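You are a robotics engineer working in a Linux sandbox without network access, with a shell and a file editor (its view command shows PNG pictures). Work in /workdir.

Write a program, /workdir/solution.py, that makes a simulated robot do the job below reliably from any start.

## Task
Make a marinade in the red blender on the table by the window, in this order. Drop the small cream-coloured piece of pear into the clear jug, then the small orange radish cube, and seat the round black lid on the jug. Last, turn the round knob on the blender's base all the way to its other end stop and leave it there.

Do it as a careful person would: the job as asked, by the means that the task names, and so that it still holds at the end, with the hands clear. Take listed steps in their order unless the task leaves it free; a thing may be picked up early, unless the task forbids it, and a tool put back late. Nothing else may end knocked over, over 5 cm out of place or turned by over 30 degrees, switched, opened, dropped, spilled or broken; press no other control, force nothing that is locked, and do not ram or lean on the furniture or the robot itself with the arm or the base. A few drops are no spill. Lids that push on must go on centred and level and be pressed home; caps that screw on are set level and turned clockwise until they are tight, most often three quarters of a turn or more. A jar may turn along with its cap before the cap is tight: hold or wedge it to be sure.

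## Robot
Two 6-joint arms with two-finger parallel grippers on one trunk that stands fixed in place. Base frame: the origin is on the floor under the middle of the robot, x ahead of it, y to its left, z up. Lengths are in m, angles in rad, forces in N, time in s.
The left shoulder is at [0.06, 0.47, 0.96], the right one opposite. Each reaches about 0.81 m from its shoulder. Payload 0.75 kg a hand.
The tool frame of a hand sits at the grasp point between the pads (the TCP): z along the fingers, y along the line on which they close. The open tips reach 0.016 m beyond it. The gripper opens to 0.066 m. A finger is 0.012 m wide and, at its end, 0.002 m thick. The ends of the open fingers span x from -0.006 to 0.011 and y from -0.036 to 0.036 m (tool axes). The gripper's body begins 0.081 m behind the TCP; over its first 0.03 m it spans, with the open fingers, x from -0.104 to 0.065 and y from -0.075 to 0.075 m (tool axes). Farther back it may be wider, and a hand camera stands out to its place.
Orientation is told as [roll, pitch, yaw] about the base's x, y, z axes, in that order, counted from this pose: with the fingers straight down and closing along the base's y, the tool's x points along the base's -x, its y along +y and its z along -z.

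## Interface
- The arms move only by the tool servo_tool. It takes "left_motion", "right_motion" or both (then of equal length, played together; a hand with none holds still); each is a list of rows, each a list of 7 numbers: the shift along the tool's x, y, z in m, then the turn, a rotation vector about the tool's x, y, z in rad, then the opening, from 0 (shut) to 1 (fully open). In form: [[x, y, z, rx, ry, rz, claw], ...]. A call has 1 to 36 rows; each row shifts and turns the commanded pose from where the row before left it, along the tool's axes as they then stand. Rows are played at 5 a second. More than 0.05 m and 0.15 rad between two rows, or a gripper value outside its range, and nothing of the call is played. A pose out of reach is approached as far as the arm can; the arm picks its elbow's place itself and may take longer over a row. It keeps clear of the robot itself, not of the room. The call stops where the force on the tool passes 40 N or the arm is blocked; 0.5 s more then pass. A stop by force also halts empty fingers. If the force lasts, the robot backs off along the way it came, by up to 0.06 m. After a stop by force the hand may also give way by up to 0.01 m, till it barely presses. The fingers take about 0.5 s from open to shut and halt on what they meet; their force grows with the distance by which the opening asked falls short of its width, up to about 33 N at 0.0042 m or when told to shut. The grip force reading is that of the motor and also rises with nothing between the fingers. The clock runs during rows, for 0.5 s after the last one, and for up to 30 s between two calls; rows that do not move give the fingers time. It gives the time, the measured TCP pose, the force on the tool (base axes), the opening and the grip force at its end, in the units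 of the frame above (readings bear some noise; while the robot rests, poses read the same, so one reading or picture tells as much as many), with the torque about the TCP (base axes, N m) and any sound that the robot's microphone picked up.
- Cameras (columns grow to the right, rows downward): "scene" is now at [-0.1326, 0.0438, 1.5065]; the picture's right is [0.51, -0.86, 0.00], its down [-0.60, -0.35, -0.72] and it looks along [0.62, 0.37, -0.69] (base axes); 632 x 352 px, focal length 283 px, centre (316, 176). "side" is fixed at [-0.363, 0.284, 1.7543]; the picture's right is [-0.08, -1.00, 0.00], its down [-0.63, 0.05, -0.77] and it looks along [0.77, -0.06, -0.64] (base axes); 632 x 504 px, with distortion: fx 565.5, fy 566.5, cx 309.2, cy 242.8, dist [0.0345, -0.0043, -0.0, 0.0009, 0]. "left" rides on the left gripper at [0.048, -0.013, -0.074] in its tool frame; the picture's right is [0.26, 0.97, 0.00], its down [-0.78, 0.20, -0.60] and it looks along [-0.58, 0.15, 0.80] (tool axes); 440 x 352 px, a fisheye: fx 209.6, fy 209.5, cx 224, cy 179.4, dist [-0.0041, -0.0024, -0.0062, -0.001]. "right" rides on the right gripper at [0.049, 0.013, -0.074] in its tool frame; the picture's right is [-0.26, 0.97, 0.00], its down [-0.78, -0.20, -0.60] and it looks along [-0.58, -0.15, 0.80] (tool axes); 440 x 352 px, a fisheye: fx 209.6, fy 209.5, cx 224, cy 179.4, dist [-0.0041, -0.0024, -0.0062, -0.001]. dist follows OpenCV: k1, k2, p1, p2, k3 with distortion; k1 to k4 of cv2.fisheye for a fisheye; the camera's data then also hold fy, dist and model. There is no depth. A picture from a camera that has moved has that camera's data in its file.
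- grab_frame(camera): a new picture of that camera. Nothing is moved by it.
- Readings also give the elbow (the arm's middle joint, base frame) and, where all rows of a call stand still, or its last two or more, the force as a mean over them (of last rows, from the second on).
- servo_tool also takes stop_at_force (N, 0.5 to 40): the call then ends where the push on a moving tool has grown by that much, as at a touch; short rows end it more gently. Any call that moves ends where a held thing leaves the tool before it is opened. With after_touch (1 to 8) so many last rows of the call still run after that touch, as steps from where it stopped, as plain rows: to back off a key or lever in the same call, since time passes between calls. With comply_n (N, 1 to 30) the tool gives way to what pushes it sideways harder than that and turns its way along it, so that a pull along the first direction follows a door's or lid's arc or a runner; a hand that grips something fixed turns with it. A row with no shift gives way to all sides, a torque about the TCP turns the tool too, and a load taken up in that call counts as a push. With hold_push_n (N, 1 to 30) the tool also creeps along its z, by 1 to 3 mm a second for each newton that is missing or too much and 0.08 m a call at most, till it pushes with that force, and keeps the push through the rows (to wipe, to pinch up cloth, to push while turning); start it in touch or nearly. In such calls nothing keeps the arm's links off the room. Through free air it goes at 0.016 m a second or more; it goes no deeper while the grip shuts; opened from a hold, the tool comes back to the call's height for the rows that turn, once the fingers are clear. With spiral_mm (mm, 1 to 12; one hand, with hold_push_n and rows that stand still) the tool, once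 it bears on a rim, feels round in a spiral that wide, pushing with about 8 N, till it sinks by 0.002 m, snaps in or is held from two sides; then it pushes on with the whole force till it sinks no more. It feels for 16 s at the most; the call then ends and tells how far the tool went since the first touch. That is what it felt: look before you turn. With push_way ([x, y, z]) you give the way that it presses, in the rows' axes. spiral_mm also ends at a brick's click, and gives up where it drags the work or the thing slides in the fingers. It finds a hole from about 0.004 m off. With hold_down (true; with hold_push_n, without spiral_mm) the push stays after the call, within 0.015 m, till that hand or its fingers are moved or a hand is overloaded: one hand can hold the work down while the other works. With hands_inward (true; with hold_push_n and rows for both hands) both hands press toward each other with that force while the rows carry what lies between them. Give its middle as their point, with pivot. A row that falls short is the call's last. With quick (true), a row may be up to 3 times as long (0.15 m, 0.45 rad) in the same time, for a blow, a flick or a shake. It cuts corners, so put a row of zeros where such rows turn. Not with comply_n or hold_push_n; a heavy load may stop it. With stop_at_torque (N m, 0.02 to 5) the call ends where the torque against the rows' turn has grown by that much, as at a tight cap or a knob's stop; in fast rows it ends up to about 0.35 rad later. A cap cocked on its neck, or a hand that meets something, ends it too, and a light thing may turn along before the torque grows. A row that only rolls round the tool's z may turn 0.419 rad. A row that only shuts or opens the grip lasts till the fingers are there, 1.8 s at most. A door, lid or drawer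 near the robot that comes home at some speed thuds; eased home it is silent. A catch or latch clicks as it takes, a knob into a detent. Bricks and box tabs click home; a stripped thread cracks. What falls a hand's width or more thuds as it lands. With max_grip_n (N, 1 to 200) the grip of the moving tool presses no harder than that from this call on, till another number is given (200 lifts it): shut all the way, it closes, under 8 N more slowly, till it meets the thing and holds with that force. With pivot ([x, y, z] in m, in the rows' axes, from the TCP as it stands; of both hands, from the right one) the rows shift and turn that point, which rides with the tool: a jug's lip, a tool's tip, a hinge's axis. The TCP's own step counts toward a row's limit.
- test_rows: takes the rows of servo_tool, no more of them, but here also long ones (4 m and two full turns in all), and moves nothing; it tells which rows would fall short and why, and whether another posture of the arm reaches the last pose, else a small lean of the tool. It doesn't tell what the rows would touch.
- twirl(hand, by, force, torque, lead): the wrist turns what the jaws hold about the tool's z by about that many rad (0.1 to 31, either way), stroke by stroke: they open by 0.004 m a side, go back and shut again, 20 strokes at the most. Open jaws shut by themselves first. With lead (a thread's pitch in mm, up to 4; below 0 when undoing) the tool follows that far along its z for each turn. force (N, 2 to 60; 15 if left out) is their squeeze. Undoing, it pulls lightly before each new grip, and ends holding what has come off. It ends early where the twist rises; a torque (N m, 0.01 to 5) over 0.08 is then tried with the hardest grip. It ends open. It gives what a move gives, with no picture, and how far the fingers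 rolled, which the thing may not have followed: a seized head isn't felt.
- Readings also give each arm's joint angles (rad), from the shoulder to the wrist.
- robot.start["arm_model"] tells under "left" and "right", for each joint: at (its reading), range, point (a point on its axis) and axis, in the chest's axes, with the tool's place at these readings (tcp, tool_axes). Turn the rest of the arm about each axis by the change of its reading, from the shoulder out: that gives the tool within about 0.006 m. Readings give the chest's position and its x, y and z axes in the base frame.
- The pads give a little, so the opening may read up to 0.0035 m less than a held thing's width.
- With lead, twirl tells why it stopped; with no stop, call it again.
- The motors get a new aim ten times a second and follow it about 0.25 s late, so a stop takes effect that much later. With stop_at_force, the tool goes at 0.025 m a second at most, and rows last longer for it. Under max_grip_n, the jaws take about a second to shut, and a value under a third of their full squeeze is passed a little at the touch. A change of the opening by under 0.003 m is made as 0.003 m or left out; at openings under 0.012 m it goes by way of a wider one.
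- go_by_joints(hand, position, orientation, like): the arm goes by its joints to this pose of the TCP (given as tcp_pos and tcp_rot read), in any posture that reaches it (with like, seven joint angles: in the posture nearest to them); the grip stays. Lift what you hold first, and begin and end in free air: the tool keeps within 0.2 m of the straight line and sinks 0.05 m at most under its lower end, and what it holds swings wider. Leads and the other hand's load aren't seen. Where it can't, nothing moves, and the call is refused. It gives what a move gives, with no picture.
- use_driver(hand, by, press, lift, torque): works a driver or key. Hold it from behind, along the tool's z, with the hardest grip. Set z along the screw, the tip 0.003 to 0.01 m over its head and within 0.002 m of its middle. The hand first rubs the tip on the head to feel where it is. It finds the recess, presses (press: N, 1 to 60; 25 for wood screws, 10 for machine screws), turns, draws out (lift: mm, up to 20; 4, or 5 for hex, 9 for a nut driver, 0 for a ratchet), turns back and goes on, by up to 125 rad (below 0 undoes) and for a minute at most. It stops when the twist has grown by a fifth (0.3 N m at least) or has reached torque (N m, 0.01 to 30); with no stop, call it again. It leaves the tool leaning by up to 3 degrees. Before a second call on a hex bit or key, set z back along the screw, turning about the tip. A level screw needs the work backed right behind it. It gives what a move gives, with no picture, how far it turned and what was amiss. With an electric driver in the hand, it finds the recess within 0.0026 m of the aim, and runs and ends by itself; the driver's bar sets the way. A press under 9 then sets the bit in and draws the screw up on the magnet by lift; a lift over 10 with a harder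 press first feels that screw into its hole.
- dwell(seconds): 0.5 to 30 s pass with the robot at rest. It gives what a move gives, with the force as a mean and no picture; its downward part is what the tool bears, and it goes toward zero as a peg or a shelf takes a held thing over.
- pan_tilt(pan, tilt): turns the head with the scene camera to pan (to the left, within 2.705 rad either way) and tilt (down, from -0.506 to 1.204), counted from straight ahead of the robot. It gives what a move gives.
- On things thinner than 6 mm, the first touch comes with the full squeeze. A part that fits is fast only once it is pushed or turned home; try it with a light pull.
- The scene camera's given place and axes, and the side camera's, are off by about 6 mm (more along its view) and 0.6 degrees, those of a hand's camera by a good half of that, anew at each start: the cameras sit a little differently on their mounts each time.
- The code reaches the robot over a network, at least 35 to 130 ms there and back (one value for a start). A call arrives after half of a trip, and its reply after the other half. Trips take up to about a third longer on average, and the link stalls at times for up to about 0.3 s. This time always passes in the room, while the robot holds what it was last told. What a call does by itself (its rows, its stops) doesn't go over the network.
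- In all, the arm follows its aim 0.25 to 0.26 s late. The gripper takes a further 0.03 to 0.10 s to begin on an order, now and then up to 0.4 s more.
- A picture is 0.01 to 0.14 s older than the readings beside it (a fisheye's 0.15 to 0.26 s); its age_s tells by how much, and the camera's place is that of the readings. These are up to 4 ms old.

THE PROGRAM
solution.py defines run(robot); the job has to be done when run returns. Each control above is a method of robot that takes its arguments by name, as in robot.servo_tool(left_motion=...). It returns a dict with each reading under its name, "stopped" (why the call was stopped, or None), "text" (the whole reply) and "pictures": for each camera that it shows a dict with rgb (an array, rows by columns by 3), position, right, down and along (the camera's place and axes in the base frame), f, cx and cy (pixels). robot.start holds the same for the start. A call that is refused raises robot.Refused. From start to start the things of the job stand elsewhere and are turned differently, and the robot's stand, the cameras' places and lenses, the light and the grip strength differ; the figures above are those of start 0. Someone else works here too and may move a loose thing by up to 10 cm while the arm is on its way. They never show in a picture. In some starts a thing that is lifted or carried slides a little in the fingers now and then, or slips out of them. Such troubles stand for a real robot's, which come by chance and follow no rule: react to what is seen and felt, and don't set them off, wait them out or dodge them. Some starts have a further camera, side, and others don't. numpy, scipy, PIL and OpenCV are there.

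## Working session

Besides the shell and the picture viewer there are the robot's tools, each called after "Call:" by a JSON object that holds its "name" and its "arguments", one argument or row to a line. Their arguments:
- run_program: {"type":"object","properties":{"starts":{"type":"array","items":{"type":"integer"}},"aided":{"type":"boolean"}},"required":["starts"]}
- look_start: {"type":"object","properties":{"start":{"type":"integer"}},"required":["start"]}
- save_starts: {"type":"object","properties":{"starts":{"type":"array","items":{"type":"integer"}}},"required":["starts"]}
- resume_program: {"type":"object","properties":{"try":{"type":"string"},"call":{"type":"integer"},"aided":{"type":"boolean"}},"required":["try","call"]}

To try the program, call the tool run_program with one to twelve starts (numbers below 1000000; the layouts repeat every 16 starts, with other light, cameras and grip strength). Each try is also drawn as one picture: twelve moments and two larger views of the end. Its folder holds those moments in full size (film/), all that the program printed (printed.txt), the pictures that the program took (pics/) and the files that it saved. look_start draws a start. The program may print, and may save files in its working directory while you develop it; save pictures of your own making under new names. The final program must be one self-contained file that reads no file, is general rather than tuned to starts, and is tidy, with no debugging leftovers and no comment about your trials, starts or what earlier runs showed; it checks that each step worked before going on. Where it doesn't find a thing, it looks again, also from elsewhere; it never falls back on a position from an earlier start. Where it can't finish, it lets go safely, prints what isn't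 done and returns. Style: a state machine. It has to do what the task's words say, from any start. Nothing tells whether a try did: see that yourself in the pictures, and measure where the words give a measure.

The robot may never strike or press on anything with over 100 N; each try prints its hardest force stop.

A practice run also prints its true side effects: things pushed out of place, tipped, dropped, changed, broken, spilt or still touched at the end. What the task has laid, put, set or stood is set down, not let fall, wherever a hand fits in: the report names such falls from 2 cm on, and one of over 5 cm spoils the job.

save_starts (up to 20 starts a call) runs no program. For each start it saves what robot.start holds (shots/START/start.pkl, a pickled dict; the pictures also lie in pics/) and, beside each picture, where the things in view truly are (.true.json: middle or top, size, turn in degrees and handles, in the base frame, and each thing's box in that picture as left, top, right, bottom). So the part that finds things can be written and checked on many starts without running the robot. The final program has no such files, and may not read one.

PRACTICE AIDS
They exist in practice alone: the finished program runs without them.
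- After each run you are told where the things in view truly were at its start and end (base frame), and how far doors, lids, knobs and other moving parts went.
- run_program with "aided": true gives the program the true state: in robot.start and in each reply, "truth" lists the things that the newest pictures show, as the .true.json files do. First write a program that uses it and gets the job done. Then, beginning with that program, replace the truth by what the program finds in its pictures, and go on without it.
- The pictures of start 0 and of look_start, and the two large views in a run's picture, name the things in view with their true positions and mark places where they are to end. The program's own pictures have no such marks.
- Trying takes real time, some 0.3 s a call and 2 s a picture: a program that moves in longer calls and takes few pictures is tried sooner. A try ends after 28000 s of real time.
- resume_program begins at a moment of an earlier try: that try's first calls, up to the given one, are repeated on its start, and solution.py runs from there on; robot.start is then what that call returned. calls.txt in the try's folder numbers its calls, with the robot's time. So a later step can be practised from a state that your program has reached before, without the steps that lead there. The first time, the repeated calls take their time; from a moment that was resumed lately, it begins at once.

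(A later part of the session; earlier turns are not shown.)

```bash
cd /workdir && cat src/e_arm.py src/f_room.py src/g_poses.py
```

```text
# ---------------------------------------------------------------------------------------------
# An arm with soft joints, whose errors are learned from its camera
# ---------------------------------------------------------------------------------------------
class Arm:
    """Postures and poses are true ones in the cloth's frame, unless called reading or command."""

    # Reading less command after a joint has moved backward and forward, and its growth with the reach.
    LAG = np.array([[0.003, 0.009, 0.004, 0.002, 0.005, 0.003], [-0.003, -0.007, -0.007, -0.002, -0.002, -0.003]])
    SAG = np.array([[0.0, 0.097, 0.025, 0.0, 0.0, 0.0], [0.0, 0.031, 0.017, 0.0, 0.0, 0.0]])
    # The errors: the joints' zeros, the arm's place, the camera's place and turn on the hand.
    ZERO, PLACE, MOUNT, MOUNT_TURN = np.s_[0:6], np.s_[6:9], np.s_[9:12], np.s_[12:15]
    SPREAD = np.array([0.013, 0.008, 0.008, 0.045, 0.04, 0.05, 0.009, 0.007, 0.002] + [0.004] * 3 + [0.005] * 3)
    WOBBLE = np.diag([0.002] * 3 + [0.0007] * 3) ** 2
    FAST, SLOW, CREEP = 0.03, 0.012, 0.005

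    def __init__(self, robot, side):
        self.robot, self.side = robot, side
        self.errors, self.doubt = np.zeros(15), np.diag(self.SPREAD ** 2)
        self.sightings = []
        self.lag, self.way = self.LAG.copy(), np.zeros(6, int)
        self.command = self.mount = None
        self.in_step = False
        self.note(robot.start)
        self.claw = min(1.0, self.width / FULL_OPENING)
        self.load = np.zeros((0, 4))
        self.rest = self.reading.copy()

    def note(self, reply):
        angles = np.array(reply[self.side + "_joint angles"])[[0, 1, 3, 4, 5, 6]]
        mirror = -1 if self.side == "left" else 1
        rot = Rotation.from_euler("xyz", reply[self.side + "_tcp_rot"]).as_matrix() @ FINGERS_DOWN
        self.reading = posture_near(self.side, np.array(reply[self.side + "_tcp_pos"]), rot,
                                    angles * (mirror, 1, 1, mirror, 1, mirror))
        self.width = reply[self.side + "_grip_width"]
        self.reply = reply

    def posture(self):
        return self.reading + self.errors[self.ZERO]

    def pose(self, posture=None):
        pos, rot = forward(self.side, self.posture() if posture is None else posture)[:2]
        return pos + self.errors[self.PLACE], rot

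    def postures(self, pos, rot):
        return postures(self.side, pos - self.errors[self.PLACE], rot)

    def posture_for(self, pos, rot, near=None, yaw_matters=True):
        near = self.posture() if near is None else near
        return posture_near(self.side, pos - self.errors[self.PLACE], rot, near, yaw_matters)

    def balls(self, path=None, opening=None):
        """The balls that cover the fingers, the hand, its load and the links, along a path."""
        on_tool = np.concatenate([tool_balls(self.width if opening is None else opening), self.load])
        centres, radii = body_balls(self.side, self.posture()[None] if path is None else path, on_tool)
        return centres + self.errors[self.PLACE], radii

    # -- seeing -------------------------------------------------------------------------------
    def camera(self, reading, errors):
        pos, rot = forward(self.side, reading + errors[self.ZERO])[:2]
        return (pos + errors[self.PLACE] + rot @ (self.mount[0] + errors[self.MOUNT]),
                rot @ turn(errors[self.MOUNT_TURN]) @ self.mount[1])

    def picture(self):
        """The hand camera's view from where the arm is thought to be."""
        view = View(self.robot.grab_frame(camera=self.side)["pictures"][self.side])
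        if self.mount is None:
            pos, rot = forward(self.side, self.reading)[:2]
            self.mount = (view.pos - pos) @ rot, rot.T @ view.rot
        return view.placed(*self.camera(self.reading, self.errors))

    def register(self, view, cloth):
        """The view as the cloth places it, if that shows, with its covariance; else None."""
        moved = [self.camera(self.reading, self.errors + 1e-5 * e) for e in np.eye(15)]
        slope = np.array([np.append(turn_of(rot @ view.rot.T), pos - view.pos) for pos, rot in moved]).T / 1e-5
        expected = slope @ self.doubt @ slope.T + np.diag([0.015] * 3 + [0.006] * 3) ** 2
        return cloth.register(view, expected)

    def learn(self, view, covariance):
        """Fits the arm's errors to all the places where its camera has been found, this one included."""
        self.sightings.append((self.reading, view.pos, view.rot, np.linalg.inv(np.linalg.cholesky(covariance + self.WOBBLE))))
        readings, places, axes, scales = map(np.array, zip(*self.sightings))

        def misfit(errors):
            pos, rot = self.camera(readings, errors)
            miss = np.hstack([turn_of(axes @ rot.transpose(0, 2, 1)), places - pos])
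            return np.append(np.einsum("nij,nj->ni", scales, miss), errors / self.SPREAD)

        fit = least_squares(misfit, self.errors, x_scale=self.SPREAD, loss="soft_l1", f_scale=2.0)
        self.errors, self.doubt = fit.x, np.linalg.inv(fit.jac.T @ fit.jac)

    # -- moving -------------------------------------------------------------------------------
    def leading(self, reading):
        """The command that leaves the joints at this reading, given the way that each has come."""
        pos, _, elbow, wrist = forward(self.side, reading)
        reach = (0.4 * elbow + 0.33 * wrist + 0.27 * pos - SHOULDER[self.side]) @ heading(reading[0])
        return reading - (self.lag + reach * self.SAG)[self.way, np.arange(6)]

    def synchronise(self):
        """Makes the commanded pose a known one, by a move to where the arm is."""
        command = self.leading(self.reading)
        pos, rot = forward(self.side, command)[:2]
        angles = Rotation.from_matrix(rot @ FINGERS_DOWN).as_euler("xyz")
        self.note(self.robot.go_by_joints(hand=self.side, position=pos.tolist(), orientation=angles.tolist(),
                                          like=list(self.reply[self.side + "_joint angles"])))
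        self.command, self.in_step = command, True

    def play(self, rows, **options):
        for first in range(0, len(rows), 36):
            self.note(self.robot.servo_tool(**{self.side + "_motion": rows[first:first + 36]}, **options))
            if self.reply["stopped"]:
                return False
        return True

    def rows(self, commands):
        """The rows that take the commanded pose through these postures."""
        rows = []
        for first, last in zip(commands, commands[1:]):
            for count in itertools.count(1):
                pos, rot = forward(self.side, np.linspace(first, last, count + 1))[:2]
                shift = np.einsum("nij,ni->nj", rot[:-1], np.diff(pos, axis=0))
                swing = turn_of(rot[:-1].transpose(0, 2, 1) @ rot[1:])
                if norm(shift).max() < 0.048 and norm(swing).max() < 0.145:
                    break
            rows += np.hstack([shift, swing, np.full((count, 1), self.claw)]).tolist()
        return rows

    def follow(self, path, pace, free=True, **options):
        """Takes the joints along a path, leading each by its friction. False if it was stopped."""
        joints = np.arange(6)
        if self.command is None:
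            self.command = self.leading(self.reading)
        aim, moved, commands = self.reading, np.zeros(6, bool), [self.command]
        for reading in paced(self.side, np.vstack([aim, path - self.errors[self.ZERO]]), pace):
            ahead = (reading - aim) * (2 * self.way - 1)
            going = (ahead > np.where(moved, 0, 0.001)) | (ahead < -0.002)
            self.way = np.where(going, reading > aim, self.way).astype(int)
            aim = np.where(going, reading, aim)
            moved |= going
            commands.append(np.where(moved, self.leading(aim), self.command))
        done = self.play(self.rows(commands), **options)
        self.command, self.in_step = (commands[-1], self.in_step) if done else (None, False)
        if done and free:
            miss = moved * np.clip(self.reading - aim, -0.012, 0.012)
            self.lag[self.way, joints] += 0.6 * miss
            self.lag[1 - self.way, joints] += 0.2 * miss
        return done

    def line(self, pos, rot=None, yaw_matters=True):
        """The path on which the TCP goes straight to a pose."""
        here, axes = self.pose()
        swing = np.zeros(3) if rot is None else turn_of(rot @ axes.T)
        path = [self.posture()]
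        for share in np.linspace(0, 1, 2 + int(norm(pos - here) / 0.02 + norm(swing) / 0.1))[1:]:
            path.append(self.posture_for(here + share * (pos - here), turn(share * swing) @ axes, path[-1], yaw_matters))

    def settle(self, goal, within=0.0015, tries=3):
        """Takes up what a move has left of the way to a posture."""
        for _ in range(tries):
            (here, axes), (pos, rot) = self.pose(), self.pose(goal)
            if norm(pos - here) < within and norm(turn_of(rot @ axes.T)) < 12 * within:
                break
            if not self.follow(goal[None], self.SLOW):
                return False
        return True

    def wait(self, rows=2):
        self.play([[0.0] * 6 + [self.claw]] * rows)

    def grip(self, opening, force=None):
        """Sets the fingers' opening (m) and gives them the time to get there."""
        self.claw = float(np.clip(opening / FULL_OPENING, 0, 1))
        self.play([[0.0] * 6 + [self.claw]] * 3, **({"max_grip_n": force} if force else {}))
        return self.width


# ---------------------------------------------------------------------------------------------
# Keeping clear
# ---------------------------------------------------------------------------------------------
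def posts(foot, shapes):
    """Upright cylinders (x, y, radius, low, high) from shapes (radius, low, high) over a foot."""
    return np.array([(foot[0], foot[1], radius, foot[2] + low, foot[2] + high) for radius, low, high in shapes])


def inside_out(*excess):
    """The signed distance to a solid, from how far a point lies beyond each of its bounds."""
    excess = np.stack(excess, -1)
    return norm(np.maximum(excess, 0)) + np.minimum(excess.max(-1), 0)


class Room:
    """What stands in the arms' way, as upright cylinders under the things' names."""

    SHELF = (0.18, 0.63, 0.835)
    MARGIN = 0.035

    def __init__(self, arms):
        self.arms = arms
        self.things = {"robot": np.concatenate([posts(at_height(s, 0.8), [(0.075, 0, 0.1), (0.055, 0, 0.2)])
                                                for s in SHOULDER.values()]
                                               + [posts((-0.1, 0, 0.8), [(0.12, 0, 0.85)])])}
        self.random = np.random.default_rng(0)

    def clearance(self, arm, path, opening=None, handled=()):
        """The least free space round the arm at each posture; fingers and load may touch what is handled."""
        centres, radii = arm.balls(path, opening)
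        x, y, z = np.moveaxis(centres, -1, 0)
        gaps = {"table": z - TABLE_Z,
                "shelf": inside_out(x - self.SHELF[0], np.abs(y) - self.SHELF[1], z - self.SHELF[2])}
        for name, shapes in self.things.items():
            px, py, radius, low, high = shapes.T[..., None, None]
            gaps[name] = inside_out(np.hypot(x - px, y - py) - radius, np.maximum(z - high, low - z)).min(0)
        gaps["robot"][:, -3:] = 1
        for other in self.arms:
            if other is not arm:
                others, sizes = other.balls()
                near = norm(others[0] - centres.mean((0, 1))) < 0.2 + norm(centres - centres.mean((0, 1))).max()
                if near.any():
                    gaps["arm"] = (norm(centres[:, :, None] - others[0, near]) - sizes[near]).min(-1)
        load = np.s_[len(radii) - len(LINK_RADII) - len(arm.load):-len(LINK_RADII)]
        for name in set(handled) & set(gaps):
            gaps[name][:, FINGERS] = gaps[name][:, load] = 1
        return (np.min(list(gaps.values()), 0) - radii).min(1)

    def route(self, arm, goal, allowed=None):
        """A free path to a posture, or None. Next to its ends it may be as tight as they are.

        allowed tells of places whether the TCP may pass there.
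        """
        start = arm.posture()
        ends = np.array([start, goal])
        tight, places = self.clearance(arm, ends), arm.pose(ends)[0]

        def free(path, margin):
            passed = arm.pose(path)[0]
            needed = np.minimum(margin, (tight - 0.003 + 0.2 * norm(passed[:, None] - places)).min(1))
            return (self.clearance(arm, path) >= needed) & (allowed(passed) if allowed else True)

        if free(between(start, goal), self.MARGIN).all():
            return between(start, goal)
        for margin, spread in ((self.MARGIN, 0.3), (0.025, 0.45), (0.015, 0.6)):
            # Stops on the way keep the hand's slope, so that a load stays level.
            aside = self.random.normal(0, spread, (400, 6)) * (0.5, 1, 1, 0, 0, 0) * self.random.uniform(0.2, 1.5, (400, 1))
            aside[:, 4] = -aside[:, 1] - aside[:, 2]
            stops = start + np.clip(self.random.uniform(-0.2, 1.2, (400, 1)), 0, 1) * (goal - start) + aside
            stops = stops[[within_range(q) for q in stops]]
            stops = np.vstack([ends, stops[free(stops, margin + 0.005)][:120]])
            spots = np.hstack([arm.pose(stops)[0] * (1.5, 1.5, 1), 0.1 * stops])
            cost = norm(spots[:, None] - spots) + 0.05
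            for _ in range(400):
                length, previous = dijkstra(cost, indices=1, return_predecessors=True)
                if np.isinf(length[0]):
                    break
                chain = [0]
                while chain[-1] != 1:
                    chain.append(previous[chain[-1]])
                blocked = [(a, b) for a, b in zip(chain, chain[1:]) if not free(between(stops[a], stops[b]), margin).all()]
                if not blocked:
                    return through(stops[chain])
                for a, b in blocked:
                    cost[a, b] = cost[b, a] = 0
        return None

    def strain(self, arm, path, opening=None, handled=()):
        """How awkward a series of postures is; infinite if it is out of range or touches something."""
        gap = self.clearance(arm, path, opening, handled).min()
        room = np.minimum(path - LOWEST, HIGHEST - path).min(0)
        if gap < 0.004 or room.min() < 0:
            return np.inf
        twist = np.abs(path[:, [3, 5]]).max(0) @ (0.3, 0.1)
        return 60 * max(0, 0.025 - gap) + 3 * np.maximum(0, 0.25 - room).sum() + twist

    def choose(self, arms, options, opening=None, handled=()):
        """The least awkward of the options (cost, poses, tag) as (arm, postures, tag), or None."""
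        best, lowest = None, np.inf
        for cost, poses, tag in sorted(options, key=lambda option: option[0]):
            for arm in arms:
                for first in arm.postures(*poses[0]) if cost < lowest else []:
                    path = [first]
                    for pose in poses[1:]:
                        path += sorted(arm.postures(*pose), key=lambda q: norm(q - path[-1]))[:1]
                    if len(path) == len(poses) and np.abs(np.diff(path + path[-1:], axis=0)).max() < 1.0:
                        total = cost + 0.05 * norm(first - arm.posture()) + self.strain(arm, np.array(path), opening, handled)
                        if total < lowest:
                            best, lowest = (arm, np.array(path), tag), total
        return best


def blender_posts(blender):
    foot, front, side = blender.foot, heading(blender.facing), heading(blender.facing + np.pi / 2)
    return {"base": posts(foot, [(0.086, 0, 0.075), (0.08, 0, 0.11), (0.07, 0, 0.135), (0.058, 0, 0.22)]),
            "dial": posts(foot + 0.092 * front, [(0.018, 0.068, 0.102)]),
            "jug": posts(foot, [(0.063, 0.22, 0.28), (0.069, 0.28, 0.355)]),
            "handle": np.concatenate([posts(foot + reach * side, [(0.02, 0.215, 0.34)]) for reach in (0.08, 0.104)])}


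def lid_posts(foot):
    return posts(foot, [(0.073, 0, 0.018), (0.05, 0, 0.025), (0.026, 0, 0.04)])


# ---------------------------------------------------------------------------------------------
# Ways to hold the hand, as options (cost, poses, tag) for Room.choose
# ---------------------------------------------------------------------------------------------
PINCH = np.array([0.0025, 0.0, 0.009])
LOW_CORNER = np.array([0.011, 0.0, 0.016])
HIGH_CORNER = np.array([-0.006, 0.0, 0.016])
LENS = np.array([0.048, 0.0, -0.074])
KNOB_GRIP = 0.029 * UP


def looks_down(target, distances, yaws):
    """The camera sees the target as nearly from above as may be; earlier distances are preferred."""
    for (rank, distance), yaw, tilt, lead in itertools.product(
            enumerate(distances), yaws, np.radians([-20, -10, 0, 10, 20, 30]), np.radians([10, 22])):
        rot = aimed(yaw, tilt)
        sight = rot @ (-np.sin(lead), 0.0, np.cos(lead))
        yield 2 * (tilt + lead) ** 2 - 0.5 * lead + 0.15 * rank, [(target - distance * sight - rot @ LENS, rot)], None


def looks_across(arm, target):
    """The camera sees the target from the side, with the table behind it."""
    inward = 1 if arm.side == "right" else -1
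    for distance, height, tilt, swing in itertools.product(
            (0.28, 0.35, 0.45, 0.55, 0.7), (0.06, 0.12), np.radians([20, 35, 50]), np.radians([-15, 0, 15, 30])):
        yaw = bearing(target - SHOULDER[arm.side]) + inward * swing
        yield 3 * distance + 0.5 * tilt - 0.3 * swing, [(target - distance * heading(yaw) + height * UP, aimed(yaw, tilt))], None


def piece_grasps(kind, centre, yaw):
    for quarter, skew, tilt in itertools.product(range(4), np.radians([0, 15, -15, 30, -30]),
                                                 np.radians([0, 15, -15, 30, -30, 45, 55])):
        rot = aimed(yaw + quarter * np.pi / 2 + skew, tilt)
        pos = at_height(centre - rot @ PINCH, TABLE_Z + 0.004 - min((rot @ LOW_CORNER)[2], (rot @ HIGH_CORNER)[2]))
        cost = 0.8 * abs(tilt) + 3 * abs(skew) + 0.3 * (kind == "pear" and quarter % 2)
        yield cost, [(pos - 0.06 * rot[:, 2], rot), (pos, rot)], None


def poses_over(arm, point, held, tilts, lifts, swings=(0, 15, -15, 30, -30)):
    """A point of the tool (held) at these heights over a point, the fingers pointing away from the shoulder."""
    for tilt, swing in itertools.product(tilts, np.radians(swings)):
        rot = aimed(bearing(point - SHOULDER[arm.side]) + swing, tilt)
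        yield 0.3 * abs(tilt) + abs(swing), [(point + lift * UP - rot @ held, rot) for lift in lifts], tilt


def lid_grasps(arm, foot, tilts):
    return poses_over(arm, foot + KNOB_GRIP, LOW_CORNER, tilts, (0.06, 0), (0, 15, -15, 30, -30, 50, -50))


def dial_strokes(blender):
    """The fingers come from above at a slant, and swing with the dial round its axis."""
    point, axis = blender.disc + 0.004 * blender.outward, -blender.outward
    for slant, sweep, middle, back in itertools.product(
            np.radians([25, 35, 45, 55]), np.radians([70, 48, 36]), np.radians([0, 20, -20]), (0.05, 0.025)):
        level = aimed(blender.facing + np.pi, np.pi / 2 - blender.DIAL_RISE - slant)
        turned = [turn((middle + share * sweep) * axis) @ level for share in (-0.5, -0.25, 0, 0.25, 0.5)]
        poses = [(point - rot @ HIGH_CORNER, rot) for rot in turned]
        before, after = ((pos - back * rot[:, 2] + (0.05 - back) * UP, rot) for pos, rot in (poses[0], poses[-1]))
        yield 0.6 * slant - 0.5 * sweep + 0.5 * abs(middle) - 4 * back, [before] + poses + [after], sweep
```

```bash
cd /workdir && cat src/h_job.py exp/log.py exp/touch.py show.py dev.py build.py
```

```text
# ---------------------------------------------------------------------------------------------
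# The workplace: what is known of it, and the ways to look and move in it
# ---------------------------------------------------------------------------------------------
class Trouble(Exception):
    """A step didn't work."""


class Workplace:
    HEAD_DOUBT = np.diag([0.017] * 3 + [0.011] * 3) ** 2

    def __init__(self, robot):
        self.robot = robot
        self.arms = [Arm(robot, side) for side in SHOULDER]
        self.room = Room(self.arms)
        self.cloth = self.blender = self.head = None
        self.recent = []

    def other(self, arm):
        return self.arms[arm is self.arms[0]]

    def place_blender(self, blender):
        self.blender = blender
        self.room.things.update(blender_posts(blender))

    # -- looking ------------------------------------------------------------------------------
    def without_arms(self, view, holder=None):
        for arm in self.arms:
            centres, radii = arm.balls()
            part = FINGERS if arm is holder else np.r_[:len(radii) - len(LINK_RADII) - len(arm.load), -len(LINK_RADII):0]
            view.hide_balls(centres[0, part], radii[part])
        return view

    def overview(self):
        """A picture of the scene camera, placed by the cloth once that has been found."""
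        view = View(self.robot.grab_frame(camera="scene")["pictures"]["scene"])
        return self.without_arms(view.placed(*self.head) if self.head else view)

    def look(self, arm):
        """A picture of a hand's camera; where it shows the cloth, the arm learns from it."""
        arm.wait(1)
        view = self.without_arms(arm.picture(), arm)
        fit = arm.register(view, self.cloth)
        if fit is None:
            return view
        view, covariance = fit
        if len(arm.sightings) < 2:
            # The checks are all alike, so the blender has to tell which is which.
            shifted = [view.placed(view.pos + self.cloth.axes @ shift * CHECK, view.rot)
                       for shift in itertools.product((0, -1, 1), repeat=2)]
            view = max(shifted, key=lambda other: self.blender.agreement(other) + 12 * (other is shifted[0]))
        arm.learn(view, covariance)
        self.cloth.extend(view)
        return view

    def look_down(self, arms, target, distances, yaws=np.radians(np.arange(0, 360, 30))):
        """A view of the target from above, by whichever arm does it best; None if none can."""
        choice = self.room.choose(arms, looks_down(target, distances, yaws))
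        if choice is None:
            return None
        self.go(choice[0], choice[1][0])
        return self.look(choice[0])

    def calibrate(self, arm):
        """Looks at the cloth with the wrist rolled in different ways, if the arm hasn't yet; gives the views."""
        views = []
        spots = self.spots()
        front = self.blender.foot + 0.2 * heading(self.blender.facing)
        cost = (norm(spots - front) + 2 * np.maximum(0, 0.08 - self.cloth.margin(spots))
                + 3 * np.maximum(0, norm(spots - SHOULDER[arm.side]) - 0.58))
        spots = spots[np.argsort(cost)[:12]]
        for roll in np.radians([0, 80, -80, 40, -40]):
            if len(arm.sightings) >= 3:
                break
            choice = self.room.choose([arm], [
                (cost + 0.1 * rank, poses, tag) for rank, spot in enumerate(spots) for cost, poses, tag
                in looks_down(spot, (0.28, 0.22), [bearing(spot - SHOULDER[arm.side]) + roll])])
            if choice:
                self.go(arm, choice[1][0])
                views.append(self.look(arm))
        if not arm.sightings:
            raise Trouble(f"the {arm.side} hand's camera doesn't make out the cloth")
        return views

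    def spots(self, spacing=1):
        """Places on the table round the blender."""
        points = self.cloth.grid(self.blender.foot, self.cloth.REACH, 1)[0][::spacing, ::spacing].reshape(-1, 3)
        return points[(self.cloth.margin(points) > 0) & (norm(points - self.blender.foot) > 0.13)]

    def update_blender(self, views):
        """Finds the blender anew, which may have been moved, unless the arms hide it."""
        views = [view for view in views if view.shows(self.blender.foot + rings(BASE_PROFILE, 12)).mean() > 0.6]
        if not views:
            return
        for foot, reach in [(self.blender.foot, 0.01)] + [(Blender.spot(view), 0.04) for view in views]:
            if foot is not None:
                blender, agree = Blender.fit(views, foot, self.blender.facing, reach)
                if agree > 0.33:
                    return self.place_blender(blender)
        raise Trouble("the blender doesn't show")

    # -- moving -------------------------------------------------------------------------------
    def go(self, arm, goal, carrying=False):
        """Takes the arm to a posture by a free way, which with a load leads over the table if it can."""
        path = None
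        if carrying:
            least = min(0.04, self.cloth.margin(arm.pose(np.array([arm.posture(), goal]))[0]).min() - 0.005)
            path = self.room.route(arm, goal, lambda places: self.cloth.margin(places) > least)
        if path is None:
            path = self.room.route(arm, goal)
        if path is None:
            raise Trouble(f"the {arm.side} arm finds no free way")
        if not arm.in_step:
            arm.synchronise()
        if not (arm.follow(path, arm.FAST) and arm.settle(goal)):
            raise Trouble(f"the {arm.side} arm was stopped: {arm.reply['stopped']}")

    def slide(self, arm, pos, rot=None, pace=Arm.SLOW, free=True):
        """Takes the TCP straight to a pose; if the way is not free, it presses as it falls short."""
        path = arm.line(pos, rot)
        if not (arm.follow(path, pace, free) and (not free or arm.settle(path[-1]))):
            raise Trouble(f"the {arm.side} hand was stopped: {arm.reply['stopped']}")

    def park(self, arm):
        """Folds the arm as it was at first, turned away from the blender if that is near."""
        outward = np.array([1 if arm.side == "left" else -1, 0, 0, 0, 0, 0])
        choices = arm.rest + np.array([0, 0.4, -0.4, 0.8, 1.2])[:, None] * outward
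        room = norm(arm.pose(choices)[0] - self.blender.mouth)
        goal = choices[np.argmax(np.minimum(room, 0.27))]
        if norm(goal - arm.posture()) > 0.2:
            self.go(arm, goal)


# ---------------------------------------------------------------------------------------------
# The job
# ---------------------------------------------------------------------------------------------
class Job(Workplace):
    """Each state is a method that returns the next state."""

    PIECE_OPENING = 0.052
    LID_TILTS = np.radians(np.arange(25, 70, 5))
    SEATED = -0.013 * UP

    def __init__(self, robot):
        super().__init__(robot)
        self.todo = ["pear", "radish", "lid", "dial"]
        self.arm = self.piece = self.lid = self.held = self.tilt = None
        self.views = []

    def run(self):
        state = self.survey
        while state:
            print(state.__name__, self.arms[0].reply['time'], self.arms[1].reply['time'])
            state = state()

    def carriers(self):
        """The arms that reach over the jug."""
        return [arm for arm in self.arms if self.room.choose([arm], self.drops(arm))]

    def drops(self, arm):
        for lift in (0.02, 0.03, 0.045):
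            for cost, poses, tag in poses_over(arm, self.blender.mouth, PINCH, np.radians(np.arange(20, 80, 10)), [lift]):
                yield cost + 10 * lift, poses, tag

    def place_lid(self, foot):
        self.lid = foot
        self.room.things["lid"] = lid_posts(foot)

    def bare(self, view):
        """The view without the blender and the lid."""
        view = copy.copy(view)
        view.open = view.open.copy()
        self.blender.hide(view)
        if self.lid is not None:
            view.hide(self.lid + rings(LID_PROFILE, 24), 1)
        return view

    # -- the survey ---------------------------------------------------------------------------
    def survey(self):
        view = self.overview()
        foot = Blender.spot(view)
        self.cloth = Cloth.find(view, foot)
        view = self.cloth.register(view, self.HEAD_DOUBT)[0]
        self.head = view.pos, view.rot
        self.cloth.extend(view)
        blender, agree = Blender.fit([view], Blender.spot(view), reach=0.04)
        self.place_blender(blender)
        foot, agree = find_lid(self.bare(view), self.cloth)
        if agree > 0.35:
            self.place_lid(foot)
        self.views = [view]
        return self.find_piece

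    # -- the pieces ---------------------------------------------------------------------------
    def find_piece(self):
        kind, arms = self.todo[0], self.carriers()
        arms.sort(key=lambda arm: apart(self.blender.foot, SHOULDER[arm.side]))
        self.park(self.other(arms[0]))
        self.views += self.calibrate(arms[0])
        leads = [match for view in self.views for match in find_piece(self.bare(view), self.cloth, kind) if match[0] > 0.4]
        if kind == "pear":
            score, centre, _ = max((match for view in self.views for match in find_piece(self.bare(view), self.cloth, "radish")),
                                   key=lambda match: match[0])
            if score > 0.55:
                self.room.things["radish"] = posts(at_height(centre, TABLE_Z), [(0.016, 0, 0.02)])
        else:
            self.room.things.pop("radish", None)
        self.views = []
        spots = list(self.spots(3))
        for _ in range(20):
            if leads:
                target = max(leads, key=lambda match: match[0])[1]
            elif spots:
                target = min(spots, key=lambda spot: norm(spot - arms[0].pose()[0]))
            else:
                break
            view = self.look_down(arms, target, (0.2, 0.25, 0.16))
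            leads = [lead for lead in leads if apart(lead[1], target) > 0.03]
            spots = [spot for spot in spots if apart(spot, target) > 0.08]
            if view is not None:
                self.views.append(view)
                matches = [match for match in find_piece(self.bare(view), self.cloth, kind, target + 0.003 * UP) if match[0] > 0.55]
                print(kind, target, [(round(m[0], 2), m[1]) for m in matches], view.registered)
                if matches and apart(matches[0][1], target) < 0.015:
                    self.piece = matches[0]
                    return self.pick_piece
                leads += matches
        raise Trouble(f"the {kind} doesn't show")

    def pick_piece(self):
        kind = self.todo[0]
        _, centre, yaw = self.piece
        arms = self.carriers()
        options = list(piece_grasps(kind, centre, yaw))
        choice = (self.room.choose([arm for arm in arms if arm.sightings], options, self.PIECE_OPENING, ["table"])
                  or self.room.choose(arms, options, self.PIECE_OPENING, ["table"]))
        if choice is None:
            raise Trouble(f"no hand gets at the {kind}")
        arm, path, _ = choice
        self.arm = arm
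        self.park(self.other(arm))
        self.calibrate(arm)
        pos, rot = arm.pose(path[1])
        arm.grip(self.PIECE_OPENING)
        self.go(arm, path[0])
        view = self.look(arm)
        match = find_piece(self.bare(view), self.cloth, kind, centre)[0]
        print('standoff', round(match[0], 2), (match[1] - centre) * 1000, view.registered, 'tilt', np.degrees(np.arccos(-rot[2, 2])))
        if match[0] > 0.55 and apart(match[1], centre) > 0.012:
            self.views = [view]
            return self.find_piece
        self.slide(arm, pos, rot)
        width = arm.grip(0, 5)
        print('width', width, arm.reply[arm.side + '_grip_force'], (arm.pose()[0] - pos) * 1000)
        self.slide(arm, *arm.pose(path[0]))
        if not 0.014 < arm.width < 0.038:
            arm.grip(FULL_OPENING)
            return self.find_piece
        return self.drop_piece

    def drop_piece(self):
        arm = self.arm
        for _ in range(3):
            choice = self.room.choose([arm], self.drops(arm))
            self.go(arm, choice[1][0], carrying=True)
            mouth = self.blender.mouth
            self.update_blender([self.overview()])
            if apart(mouth, self.blender.mouth) < 0.01:
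                break
        print('over jug', arm.width, np.degrees(choice[2]), arm.pose()[0] - self.blender.mouth)
        arm.grip(0.045, 200)
        self.overview()
        self.todo.pop(0)
        return self.find_piece if self.todo[0] in PIECE_SIZE else self.find_lid

    # -- the lid ------------------------------------------------------------------------------
    def find_lid(self):
        arm = min(self.arms, key=lambda arm: apart(self.lid, SHOULDER[arm.side]))
        self.park(self.other(arm))
        arm.grip(FULL_OPENING)
        self.calibrate(arm)
        target = self.lid
        for _ in range(4):
            view = self.look_down([arm], target + 0.015 * UP, (0.2, 0.24, 0.17))
            self.blender.hide(view)
            foot, agree = find_lid(view, self.cloth)
            print('lid', foot, agree, view.registered)
            self.place_lid(foot)
            if agree > 0.5 and apart(foot, target) < 0.025:
                return self.pick_lid
            target = foot
        raise Trouble("the lid doesn't show")

    def seatings(self, arm, tilts):
        return poses_over(arm, self.blender.mouth + KNOB_GRIP, LOW_CORNER, tilts, (0.03, -0.02))

    def pick_lid(self):
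        choices = []
        for arm, tilt in itertools.product(self.arms, self.LID_TILTS):
            seating = self.room.choose([arm], self.seatings(arm, [tilt]), 0.05, ["jug"])
            grasp = seating and self.room.choose([arm], lid_grasps(arm, self.lid, [tilt]), FULL_OPENING, ["lid"])
            if grasp:
                cost = (self.room.strain(arm, seating[1], 0.05, ["jug"]) + self.room.strain(arm, grasp[1], FULL_OPENING, ["lid"])
                        + 0.5 * tilt + 0.3 * (not arm.sightings))
                choices.append((cost, grasp))
        print([(round(c, 2), g[0].side, round(np.degrees(g[2]))) for c, g in choices])
        if not choices:
            raise Trouble("relay")
        arm, path, self.tilt = min(choices, key=lambda choice: choice[0])[1]
        self.arm = arm
        self.park(self.other(arm))
        self.calibrate(arm)
        pos, rot = arm.pose(path[1])
        arm.grip(FULL_OPENING)
        self.go(arm, path[0])
        self.look(arm)
        self.overview()
        self.slide(arm, pos + 0.006 * UP, rot)
        self.slide(arm, pos - 0.004 * UP, rot, arm.CREEP, free=False)
        print('touch', (arm.pose()[0] - pos) * 1000, arm.reply[arm.side + '_force'])
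        width = arm.grip(0, 200)
        print('width', width, (arm.pose()[0] - pos) * 1000, arm.reply[arm.side + '_force'])
        if not 0.044 < width < 0.054:
            arm.grip(FULL_OPENING)
            self.slide(arm, *arm.pose(path[0]))
            return self.find_lid
        pos, rot = arm.pose()
        self.held = (self.lid - pos) @ rot * (1, 0, 1)
        flange = [(0.058 * point + 0.012 * UP) @ rot for point in circle(UP, 12)]
        arm.load = np.array([(*(self.held + point), 0.016) for point in flange])
        del self.room.things["lid"]
        self.slide(arm, *arm.pose(path[0]))
        self.look(arm)
        return self.seat_lid

    def seat_lid(self):
        arm, watcher = self.arm, self.other(self.arm)
        self.update_blender([self.overview()])
        choice = self.room.choose([arm], poses_over(arm, self.blender.mouth, self.held, [self.tilt], (0.03, 0.01, -0.015)), None, ["jug"])
        self.go(arm, choice[1][0], carrying=True)
        watch = self.room.choose([watcher], looks_across(watcher, self.blender.mouth))
        self.go(watcher, watch[1][0])
        self.slide(arm, *arm.pose(choice[1][1]))
        self.look(watcher), self.overview(), self.look(arm)
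        pos, rot = arm.pose(choice[1][2])
        self.slide(arm, pos, rot, arm.CREEP, free=False)
        print('down', (arm.pose()[0] - pos) * 1000, arm.reply[arm.side + '_force'], arm.reply['text'][-200:])
        self.slide(arm, pos - 0.012 * UP, rot, arm.CREEP, free=False)
        print('pressed', (arm.pose()[0] - pos) * 1000, arm.reply[arm.side + '_force'])
        self.look(watcher), self.overview()
        arm.grip(FULL_OPENING)
        arm.load = np.zeros((0, 4))
        self.place_lid(self.blender.mouth + self.SEATED)
        self.slide(arm, *arm.pose(choice[1][0]))
        self.park(arm)
        self.look(watcher), self.overview()
        self.todo.pop(0)
        return self.turn_dial

    # -- the dial -----------------------------------------------------------------------------
    def turn_dial(self):
        for arm in self.arms:
            self.park(arm)
        self.update_blender([self.overview()])
        arm, path, sweep = self.room.choose(self.arms, dial_strokes(self.blender), 0.05, ["dial", "base"])
        self.calibrate(arm)
        arm.grip(0.05)
        self.go(arm, path[0])
        self.update_blender([self.look(arm), self.overview()])
        arm, path, sweep = self.room.choose([arm], dial_strokes(self.blender), 0.05, ["dial", "base"])
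        print('dial', arm.side, np.degrees(sweep), np.degrees(np.arccos(-arm.pose(path[3])[1][:, 2] @ self.blender.outward)), path.round(2))
        self.go(arm, path[0])
        self.slide(arm, *arm.pose(path[1]))
        for stroke in range(int(np.ceil(2.35 / sweep))):
            if stroke:
                arm.follow(through(path[5:0:-1]), arm.SLOW)
                arm.settle(path[1])
            print('width', arm.grip(0, 12), (arm.pose()[0] - arm.pose(path[1])[0]) * 1000)
            done = arm.follow(through(path[1:6]), arm.SLOW, free=False)
            print('stroke', done, arm.width, (arm.posture() - path[5]).round(3), arm.reply['text'][-900:])
            arm.grip(0.05)
            self.look(arm)
        self.slide(arm, *arm.pose(path[6]))
        self.look(arm)
        self.park(arm)
        self.todo.pop(0)


def run(robot):
    Job(robot).run()
import pickle, time, traceback, inspect
np.set_printoptions(precision=4,suppress=True,linewidth=200)
LOG=[]
def _wrap(name):
    f=getattr(Workplace,name)
    def g(self,*a,**k):
        v=f(self,*a,**k); fr=[x.function for x in inspect.stack()[1:5]]
        tr=getattr(self.robot,'_truth',None)
        LOG.append(dict(tag=(a[0].side if a else 'scene')+' '+fr[0],stack=fr,rgb=v.rgb.astype(np.uint8),open=v.open>0.5,view={k:x for k,x in v.__dict__.items() if k not in('rgb','open')},
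            truth=tr,arms={r.side:(r.pose(),r.width) for r in self.arms},blender=self.blender and (self.blender.foot,self.blender.facing),held=getattr(self,'held',None),arm=self.arm and self.arm.side,time=max(r.reply['time'] for r in self.arms)))
        return v
    setattr(Workplace,name,g)
_wrap('look'); _wrap('overview')
class Spy:
    def __init__(s,r): s.r=r; s.start=r.start; s.Refused=r.Refused; s._truth=r.start.get('truth')
    def __getattr__(s,n):
        f=getattr(s.r,n)
        def g(**k):
            o=f(**k)
            if n=='grab_frame': s._truth=o.get('truth')
            if o.get('stopped'): print('   !! stopped',n,o['stopped'],o.get('time'))
            for l in o.get('text','').splitlines():
                if 'sound' in l.lower() or 'heard' in l.lower(): print('   ~',o.get('time'),l)
            return o
        return g
def run(robot):
    job=Job(Spy(robot))
    try: job.run()
    except Exception: traceback.print_exc(); print(traceback.format_exc())
    finally:
        print('cpu %.0f'%time.process_time(),[(a.side,(a.errors*1000).round(0).astype(int).tolist()) for a in job.arms])
        pickle.dump((LOG,job.cloth.__dict__),open('log.pkl','wb'))
def _run(self):
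    self.survey(); self.todo=['lid','dial']; self.find_lid()
    arm=self.arms[0]; w=self.arms[1]; self.calibrate(w)
    for tilt in np.radians([40,55]):
        _,path,_=self.room.choose([arm], lid_grasps(arm, self.lid, [tilt]), FULL_OPENING, ["lid"])
        pos,rot=arm.pose(path[1]); self.go(arm,path[0])
        self.slide(arm,pos+0.008*UP,rot)
        for dz in range(6,-17,-2):
            arm.follow(arm.line(pos+dz*0.001*UP,rot),arm.CREEP,False)
            p,R=arm.pose(); print(dz,((p+R@LOW_CORNER-self.lid)*1000).round(1),np.degrees(turn_of(R@rot.T)).round(1),arm.reply['left_force'])
        self.look(arm)
        arm.follow(arm.line(arm.pose()[0]+0.0*UP,rot),arm.CREEP,False)
        print('width',arm.grip(0,200),arm.reply['left_grip_force']); arm.wait(3); print(arm.width,arm.reply['left_grip_force'])
        p,R=arm.pose(); print(((p+R@LOW_CORNER-self.lid)*1000).round(1))
        self.look(arm)
        try:
            self.slide(arm,pos+0.04*UP,rot); print('lifted',arm.width); self.look(arm); self.overview()
            print([t for t in self.robot._truth if 'lid' in t['name']],arm.pose()[0]+rot@LOW_CORNER)
            self.slide(arm,p,rot)
        except Trouble as t: print(t)
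        arm.grip(0.066); self.slide(arm,*arm.pose(path[0])); self.find_lid()
Job.run=_run
from dev import *
L,cl=joblog(sys.argv[1]); sel=[int(a) for a in sys.argv[2:]] or range(len(L))
mont([masked(L[k]['v'])[:,:440] if L[k]['v'].fisheye else masked(L[k]['v'])[:,110:550] for k in sel],4,'pics/m.jpg',labels=['%d %s %s t%.0f'%(k,L[k]['tag'],L[k]['v'].registered,L[k]['time']) for k in sel])
import glob,pickle,json,sys,time
for _f in sorted(glob.glob('/workdir/src/*.py')): exec(compile(open(_f).read(),_f,'exec'))
np.set_printoptions(precision=4,suppress=True,linewidth=200)
from mont import mont
def load(s): return pickle.load(open(f'/workdir/shots/{s}/start.pkl','rb'))
def truth(s):
    T={}
    for f in glob.glob(f'/workdir/shots/{s%16}/pics/*.true.json'):
        for t in json.load(open(f))['things']: T[t['name']]=t
    j=T['blender jug']; y=np.radians(j['yaw']); d=T['blender speed dial']; ax=unit(np.array([*d['axis'][:2],0]))
    b=(np.array(j['centre'])-0.0250*heading(y)+np.array(d['pivot'])+0.081*ax)/2
    return dict(blender=at_height(b,0.75),facing=y-np.pi/2,lid=at_height(T['blender lid']['centre'],0.75),pear=np.array(T['pear piece']['centre']),radish=np.array(T['radish cube']['centre']),
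       pear_yaw=np.radians(T['pear piece']['yaw']),radish_yaw=np.radians(T['radish cube']['yaw']))
FIX=np.diag([0.012]*3+[0.008]*3)**2
HCOV=np.diag([0.06]*3+[0.012]*3)**2
def u8(a): return np.clip(a,0,255).astype(np.uint8)
def crop(v,P,r,size=300,pts=None,img=None,col=(0,255,255)):
    c=v.project(P); k=size/(2*r/v.pixel_size(P))
    M=np.array([[k,0,size/2-k*c[0]],[0,k,size/2-k*c[1]]])
    im=u8(cv2.warpAffine(v.rgb if img is None else img,M,(size,size),flags=cv2.INTER_CUBIC))
    if im.ndim==2: im=np.dstack([im]*3)
    im=np.ascontiguousarray(im)
    if pts is not None:
        for u in (v.project(pts)-c)*k+size/2: cv2.circle(im,(int(u[0]*16),int(u[1]*16)),16,col,-1,cv2.LINE_AA,4)
    return im
def reg(s,names=('scene','side')):
    d=load(s); T=truth(s); V={n:View(p) for n,p in d['pictures'].items()}
    cl=Cloth.find(V['scene'],(T['blender']+T['lid'])/2); out={}
    for n in names:
        f=cl.register(V[n],FIX*2 if n in('scene','side') else HCOV)
        if f is not None: out[n]=f[0]
    return cl,out,T
def mkview(rgb,d):
    v=View.__new__(View); v.__dict__.update(d); v.rgb=rgb.astype(np.float32); v.open=np.zeros(rgb.shape[:2],np.float32); v.open[2:-2,2:-2]=1
    if v.fisheye: r,c=np.indices(v.open.shape); v.open*=np.hypot(c-v.centre[0],r-v.centre[1])<1.02*v.focal[0]
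    return v
def runlog(r):
    L,c,T=pickle.load(open(f'{r}/log.pkl','rb')); cl=Cloth.__new__(Cloth); cl.__dict__.update(c)
    return [(t,st,mkview(rgb,d)) for t,st,rgb,d,raw in L],cl,T
def hidefing(v,st):
    q=(st['reading']+st['errors'][:6]+st['errors'][6:12]*st['slack'])[None]
    c,r=body_balls(st['side'],q,tool_balls(st['width'])); v.hide_balls(c[0,:12]+st['errors'][12:15],r[:12])
def data():
    for n,(c,out,T) in pickle.load(open('/workdir/data.pkl','rb')).items():
        cl=Cloth.__new__(Cloth); cl.__dict__.update(c); V={}
        for t,rgb,op,d in out: V[t]=mkview(rgb,d); V[t].open=op.astype(np.float32)
        yield n,cl,V,truth(n)
def joblog(r):
    L,c=pickle.load(open(f'/workdir/runs/{r}/log.pkl','rb')); cl=Cloth.__new__(Cloth); cl.__dict__.update(c)
    for e in L: e['v']=mkview(e['rgb'],e['view']); e['v'].open=e['open'].astype(np.float32)
    return L,cl
def masked(v): return u8(v.rgb*(0.55+0.45*v.open[...,None])+(1-v.open[...,None])*(0,0,50))
import glob,sys
s=''.join(open(f).read() for f in sorted(glob.glob('/workdir/src/*.py')))
for t in sys.argv[1:]: s+='\n\n'+open(t).read()
open('/workdir/solution.py','w').write(s); compile(s,'solution.py','exec'); print(len(s.splitlines()),'lines')
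```

```bash
cd /workdir && python3 show.py 011_start0; ls runs/011_start0 runs/011_start0/film; cat runs/011_start0/printed.txt | tail -60
```

```text
runs/011_start0:
calls.txt
film
film.png
log.pkl
pics
printed.txt
solution.py

runs/011_start0/film:
00_0s.png
01_7s.png
02_25s.png
03_39s.png
04_60s.png
05_72s.png
06_87s.png
07_98s.png
08_118s.png
09_131s.png
10_151s.png
11_164s.png
lid [0.3515 0.3382 0.75  ] 0.8081220356417685 True
6 [-0.3  0.3 34.1] [ 0.   0.  -0.1] [2.9, -3.4, 7.6]
4 [-0.4  0.8 32.5] [ 0.1  0.1 -0.1] [3.0, -3.6, 6.6]
2 [-0.6  0.9 30.8] [0.  0.2 0.3] [3.5, 1.1, 8.0]
0 [-0.1  0.8 28.5] [-0.   0.1  0.2] [4.5, 0.2, 8.4]
-2 [-0.3  1.  26. ] [-0.   0.1  0.2] [4.5, 0.1, 7.5]
-4 [ 0.3 -0.  25.4] [ 0.1 -0.2  0. ] [-6.6, 5.7, 9.5]
-6 [ 1.8 -0.7 25. ] [ 0.1 -0.7 -0.3] [-7.3, -0.1, 12.5]
-8 [ 3.3 -1.1 24.8] [-0.1 -1.1 -0.3] [-9.3, 4.7, 15.8]
-10 [ 4.4 -1.1 24.8] [-0.2 -1.2 -0.4] [-13.3, 4.0, 17.0]
-12 [ 6.  -2.  24.9] [-0.6 -1.9 -0.6] [-11.1, 5.4, 23.2]
-14 [ 7.2 -2.4 24.7] [-0.5 -2.1 -0.5] [-10.7, 9.6, 24.2]
-16 [ 9.1 -3.5 25. ] [-0.7 -2.5 -0.4] [-8.5, 3.2, 28.2]
width 0.0504 33.0
0.0504 33.2
[ 8.6 -5.  24.4]
   !! stopped servo_tool stopped in row 7 (left hand): the held thing left the tool; the commanded pose is now the measured one 80.7
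the left hand was stopped: stopped in row 7 (left hand): the held thing left the tool; the commanded pose is now the measured one
lid [0.3527 0.3399 0.75  ] 0.7332959212304937 True
6 [ 1.8  2.2 35.1] [-0.1 -0.3  0.7] [-3.7, 3.9, 11.1]
4 [-1.6 -1.8 32. ] [ 0.1  0.3 -0.7] [-3.7, 1.3, 11.1]
2 [ 1.2  0.5 31. ] [-0.  -0.2  0.2] [-4.0, 4.4, 12.3]
0 [-0.4 -2.  28.3] [ 0.  -0.1 -0.3] [-3.9, 3.6, 11.3]
-2 [-1.2 -2.  26. ] [ 0.  -0.1 -0.7] [-4.2, -0.9, 10.4]
-4 [ 1.5  1.2 24.1] [-0.3  0.1  0.8] [-3.7, 2.2, 13.5]
-6 [-0.2 -2.3 23.8] [-0.3  0.1 -0.7] [-5.4, 1.1, 10.3]
-8 [ 2.4 -0.4 23.5] [-0.1 -0.7  0.1] [-5.2, 5.5, 10.3]
-10 [ 1.5 -4.5 23.7] [-0.4 -1.  -0.9] [-4.2, 1.1, 15.4]
-12 [ 7.1 -2.2 23.6] [-0.8 -1.4  0.3] [-5.6, 1.8, 17.1]
-14 [ 6.5 -4.2 23.4] [-0.6 -2.1 -0.8] [1.0, 2.4, 7.9]
-16 [ 7.7 -1.9 23.5] [-0.7 -2.3  0.4] [3.9, 0.4, 17.4]
width 0.0493 32.6
0.0493 32.6
[ 9.3 -6.5 26.5]
lifted 0.0493
[{'name': 'blender lid', 'centre': [0.345, 0.342, 0.813], 'size': [0.148, 0.144, 0.039], 'yaw': 72.0, 'tilt': 1, 'foot_top_z': [0.792, 0.834], 'handles': [[0.345, 0.342, 0.827]]}] [0.3522 0.34   0.8201]
lid [0.3503 0.3353 0.75  ] 0.8039698510314435 True
cpu 7 [('left', [0, -9, 2, -1, -26, -70, -7, 0, -2, -3, 2, 3, 7, -3, -1]), ('right', [8, -2, -2, -11, -32, -15, -6, 3, 0, -3, -1, -2, -1, -8, 0])]
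```

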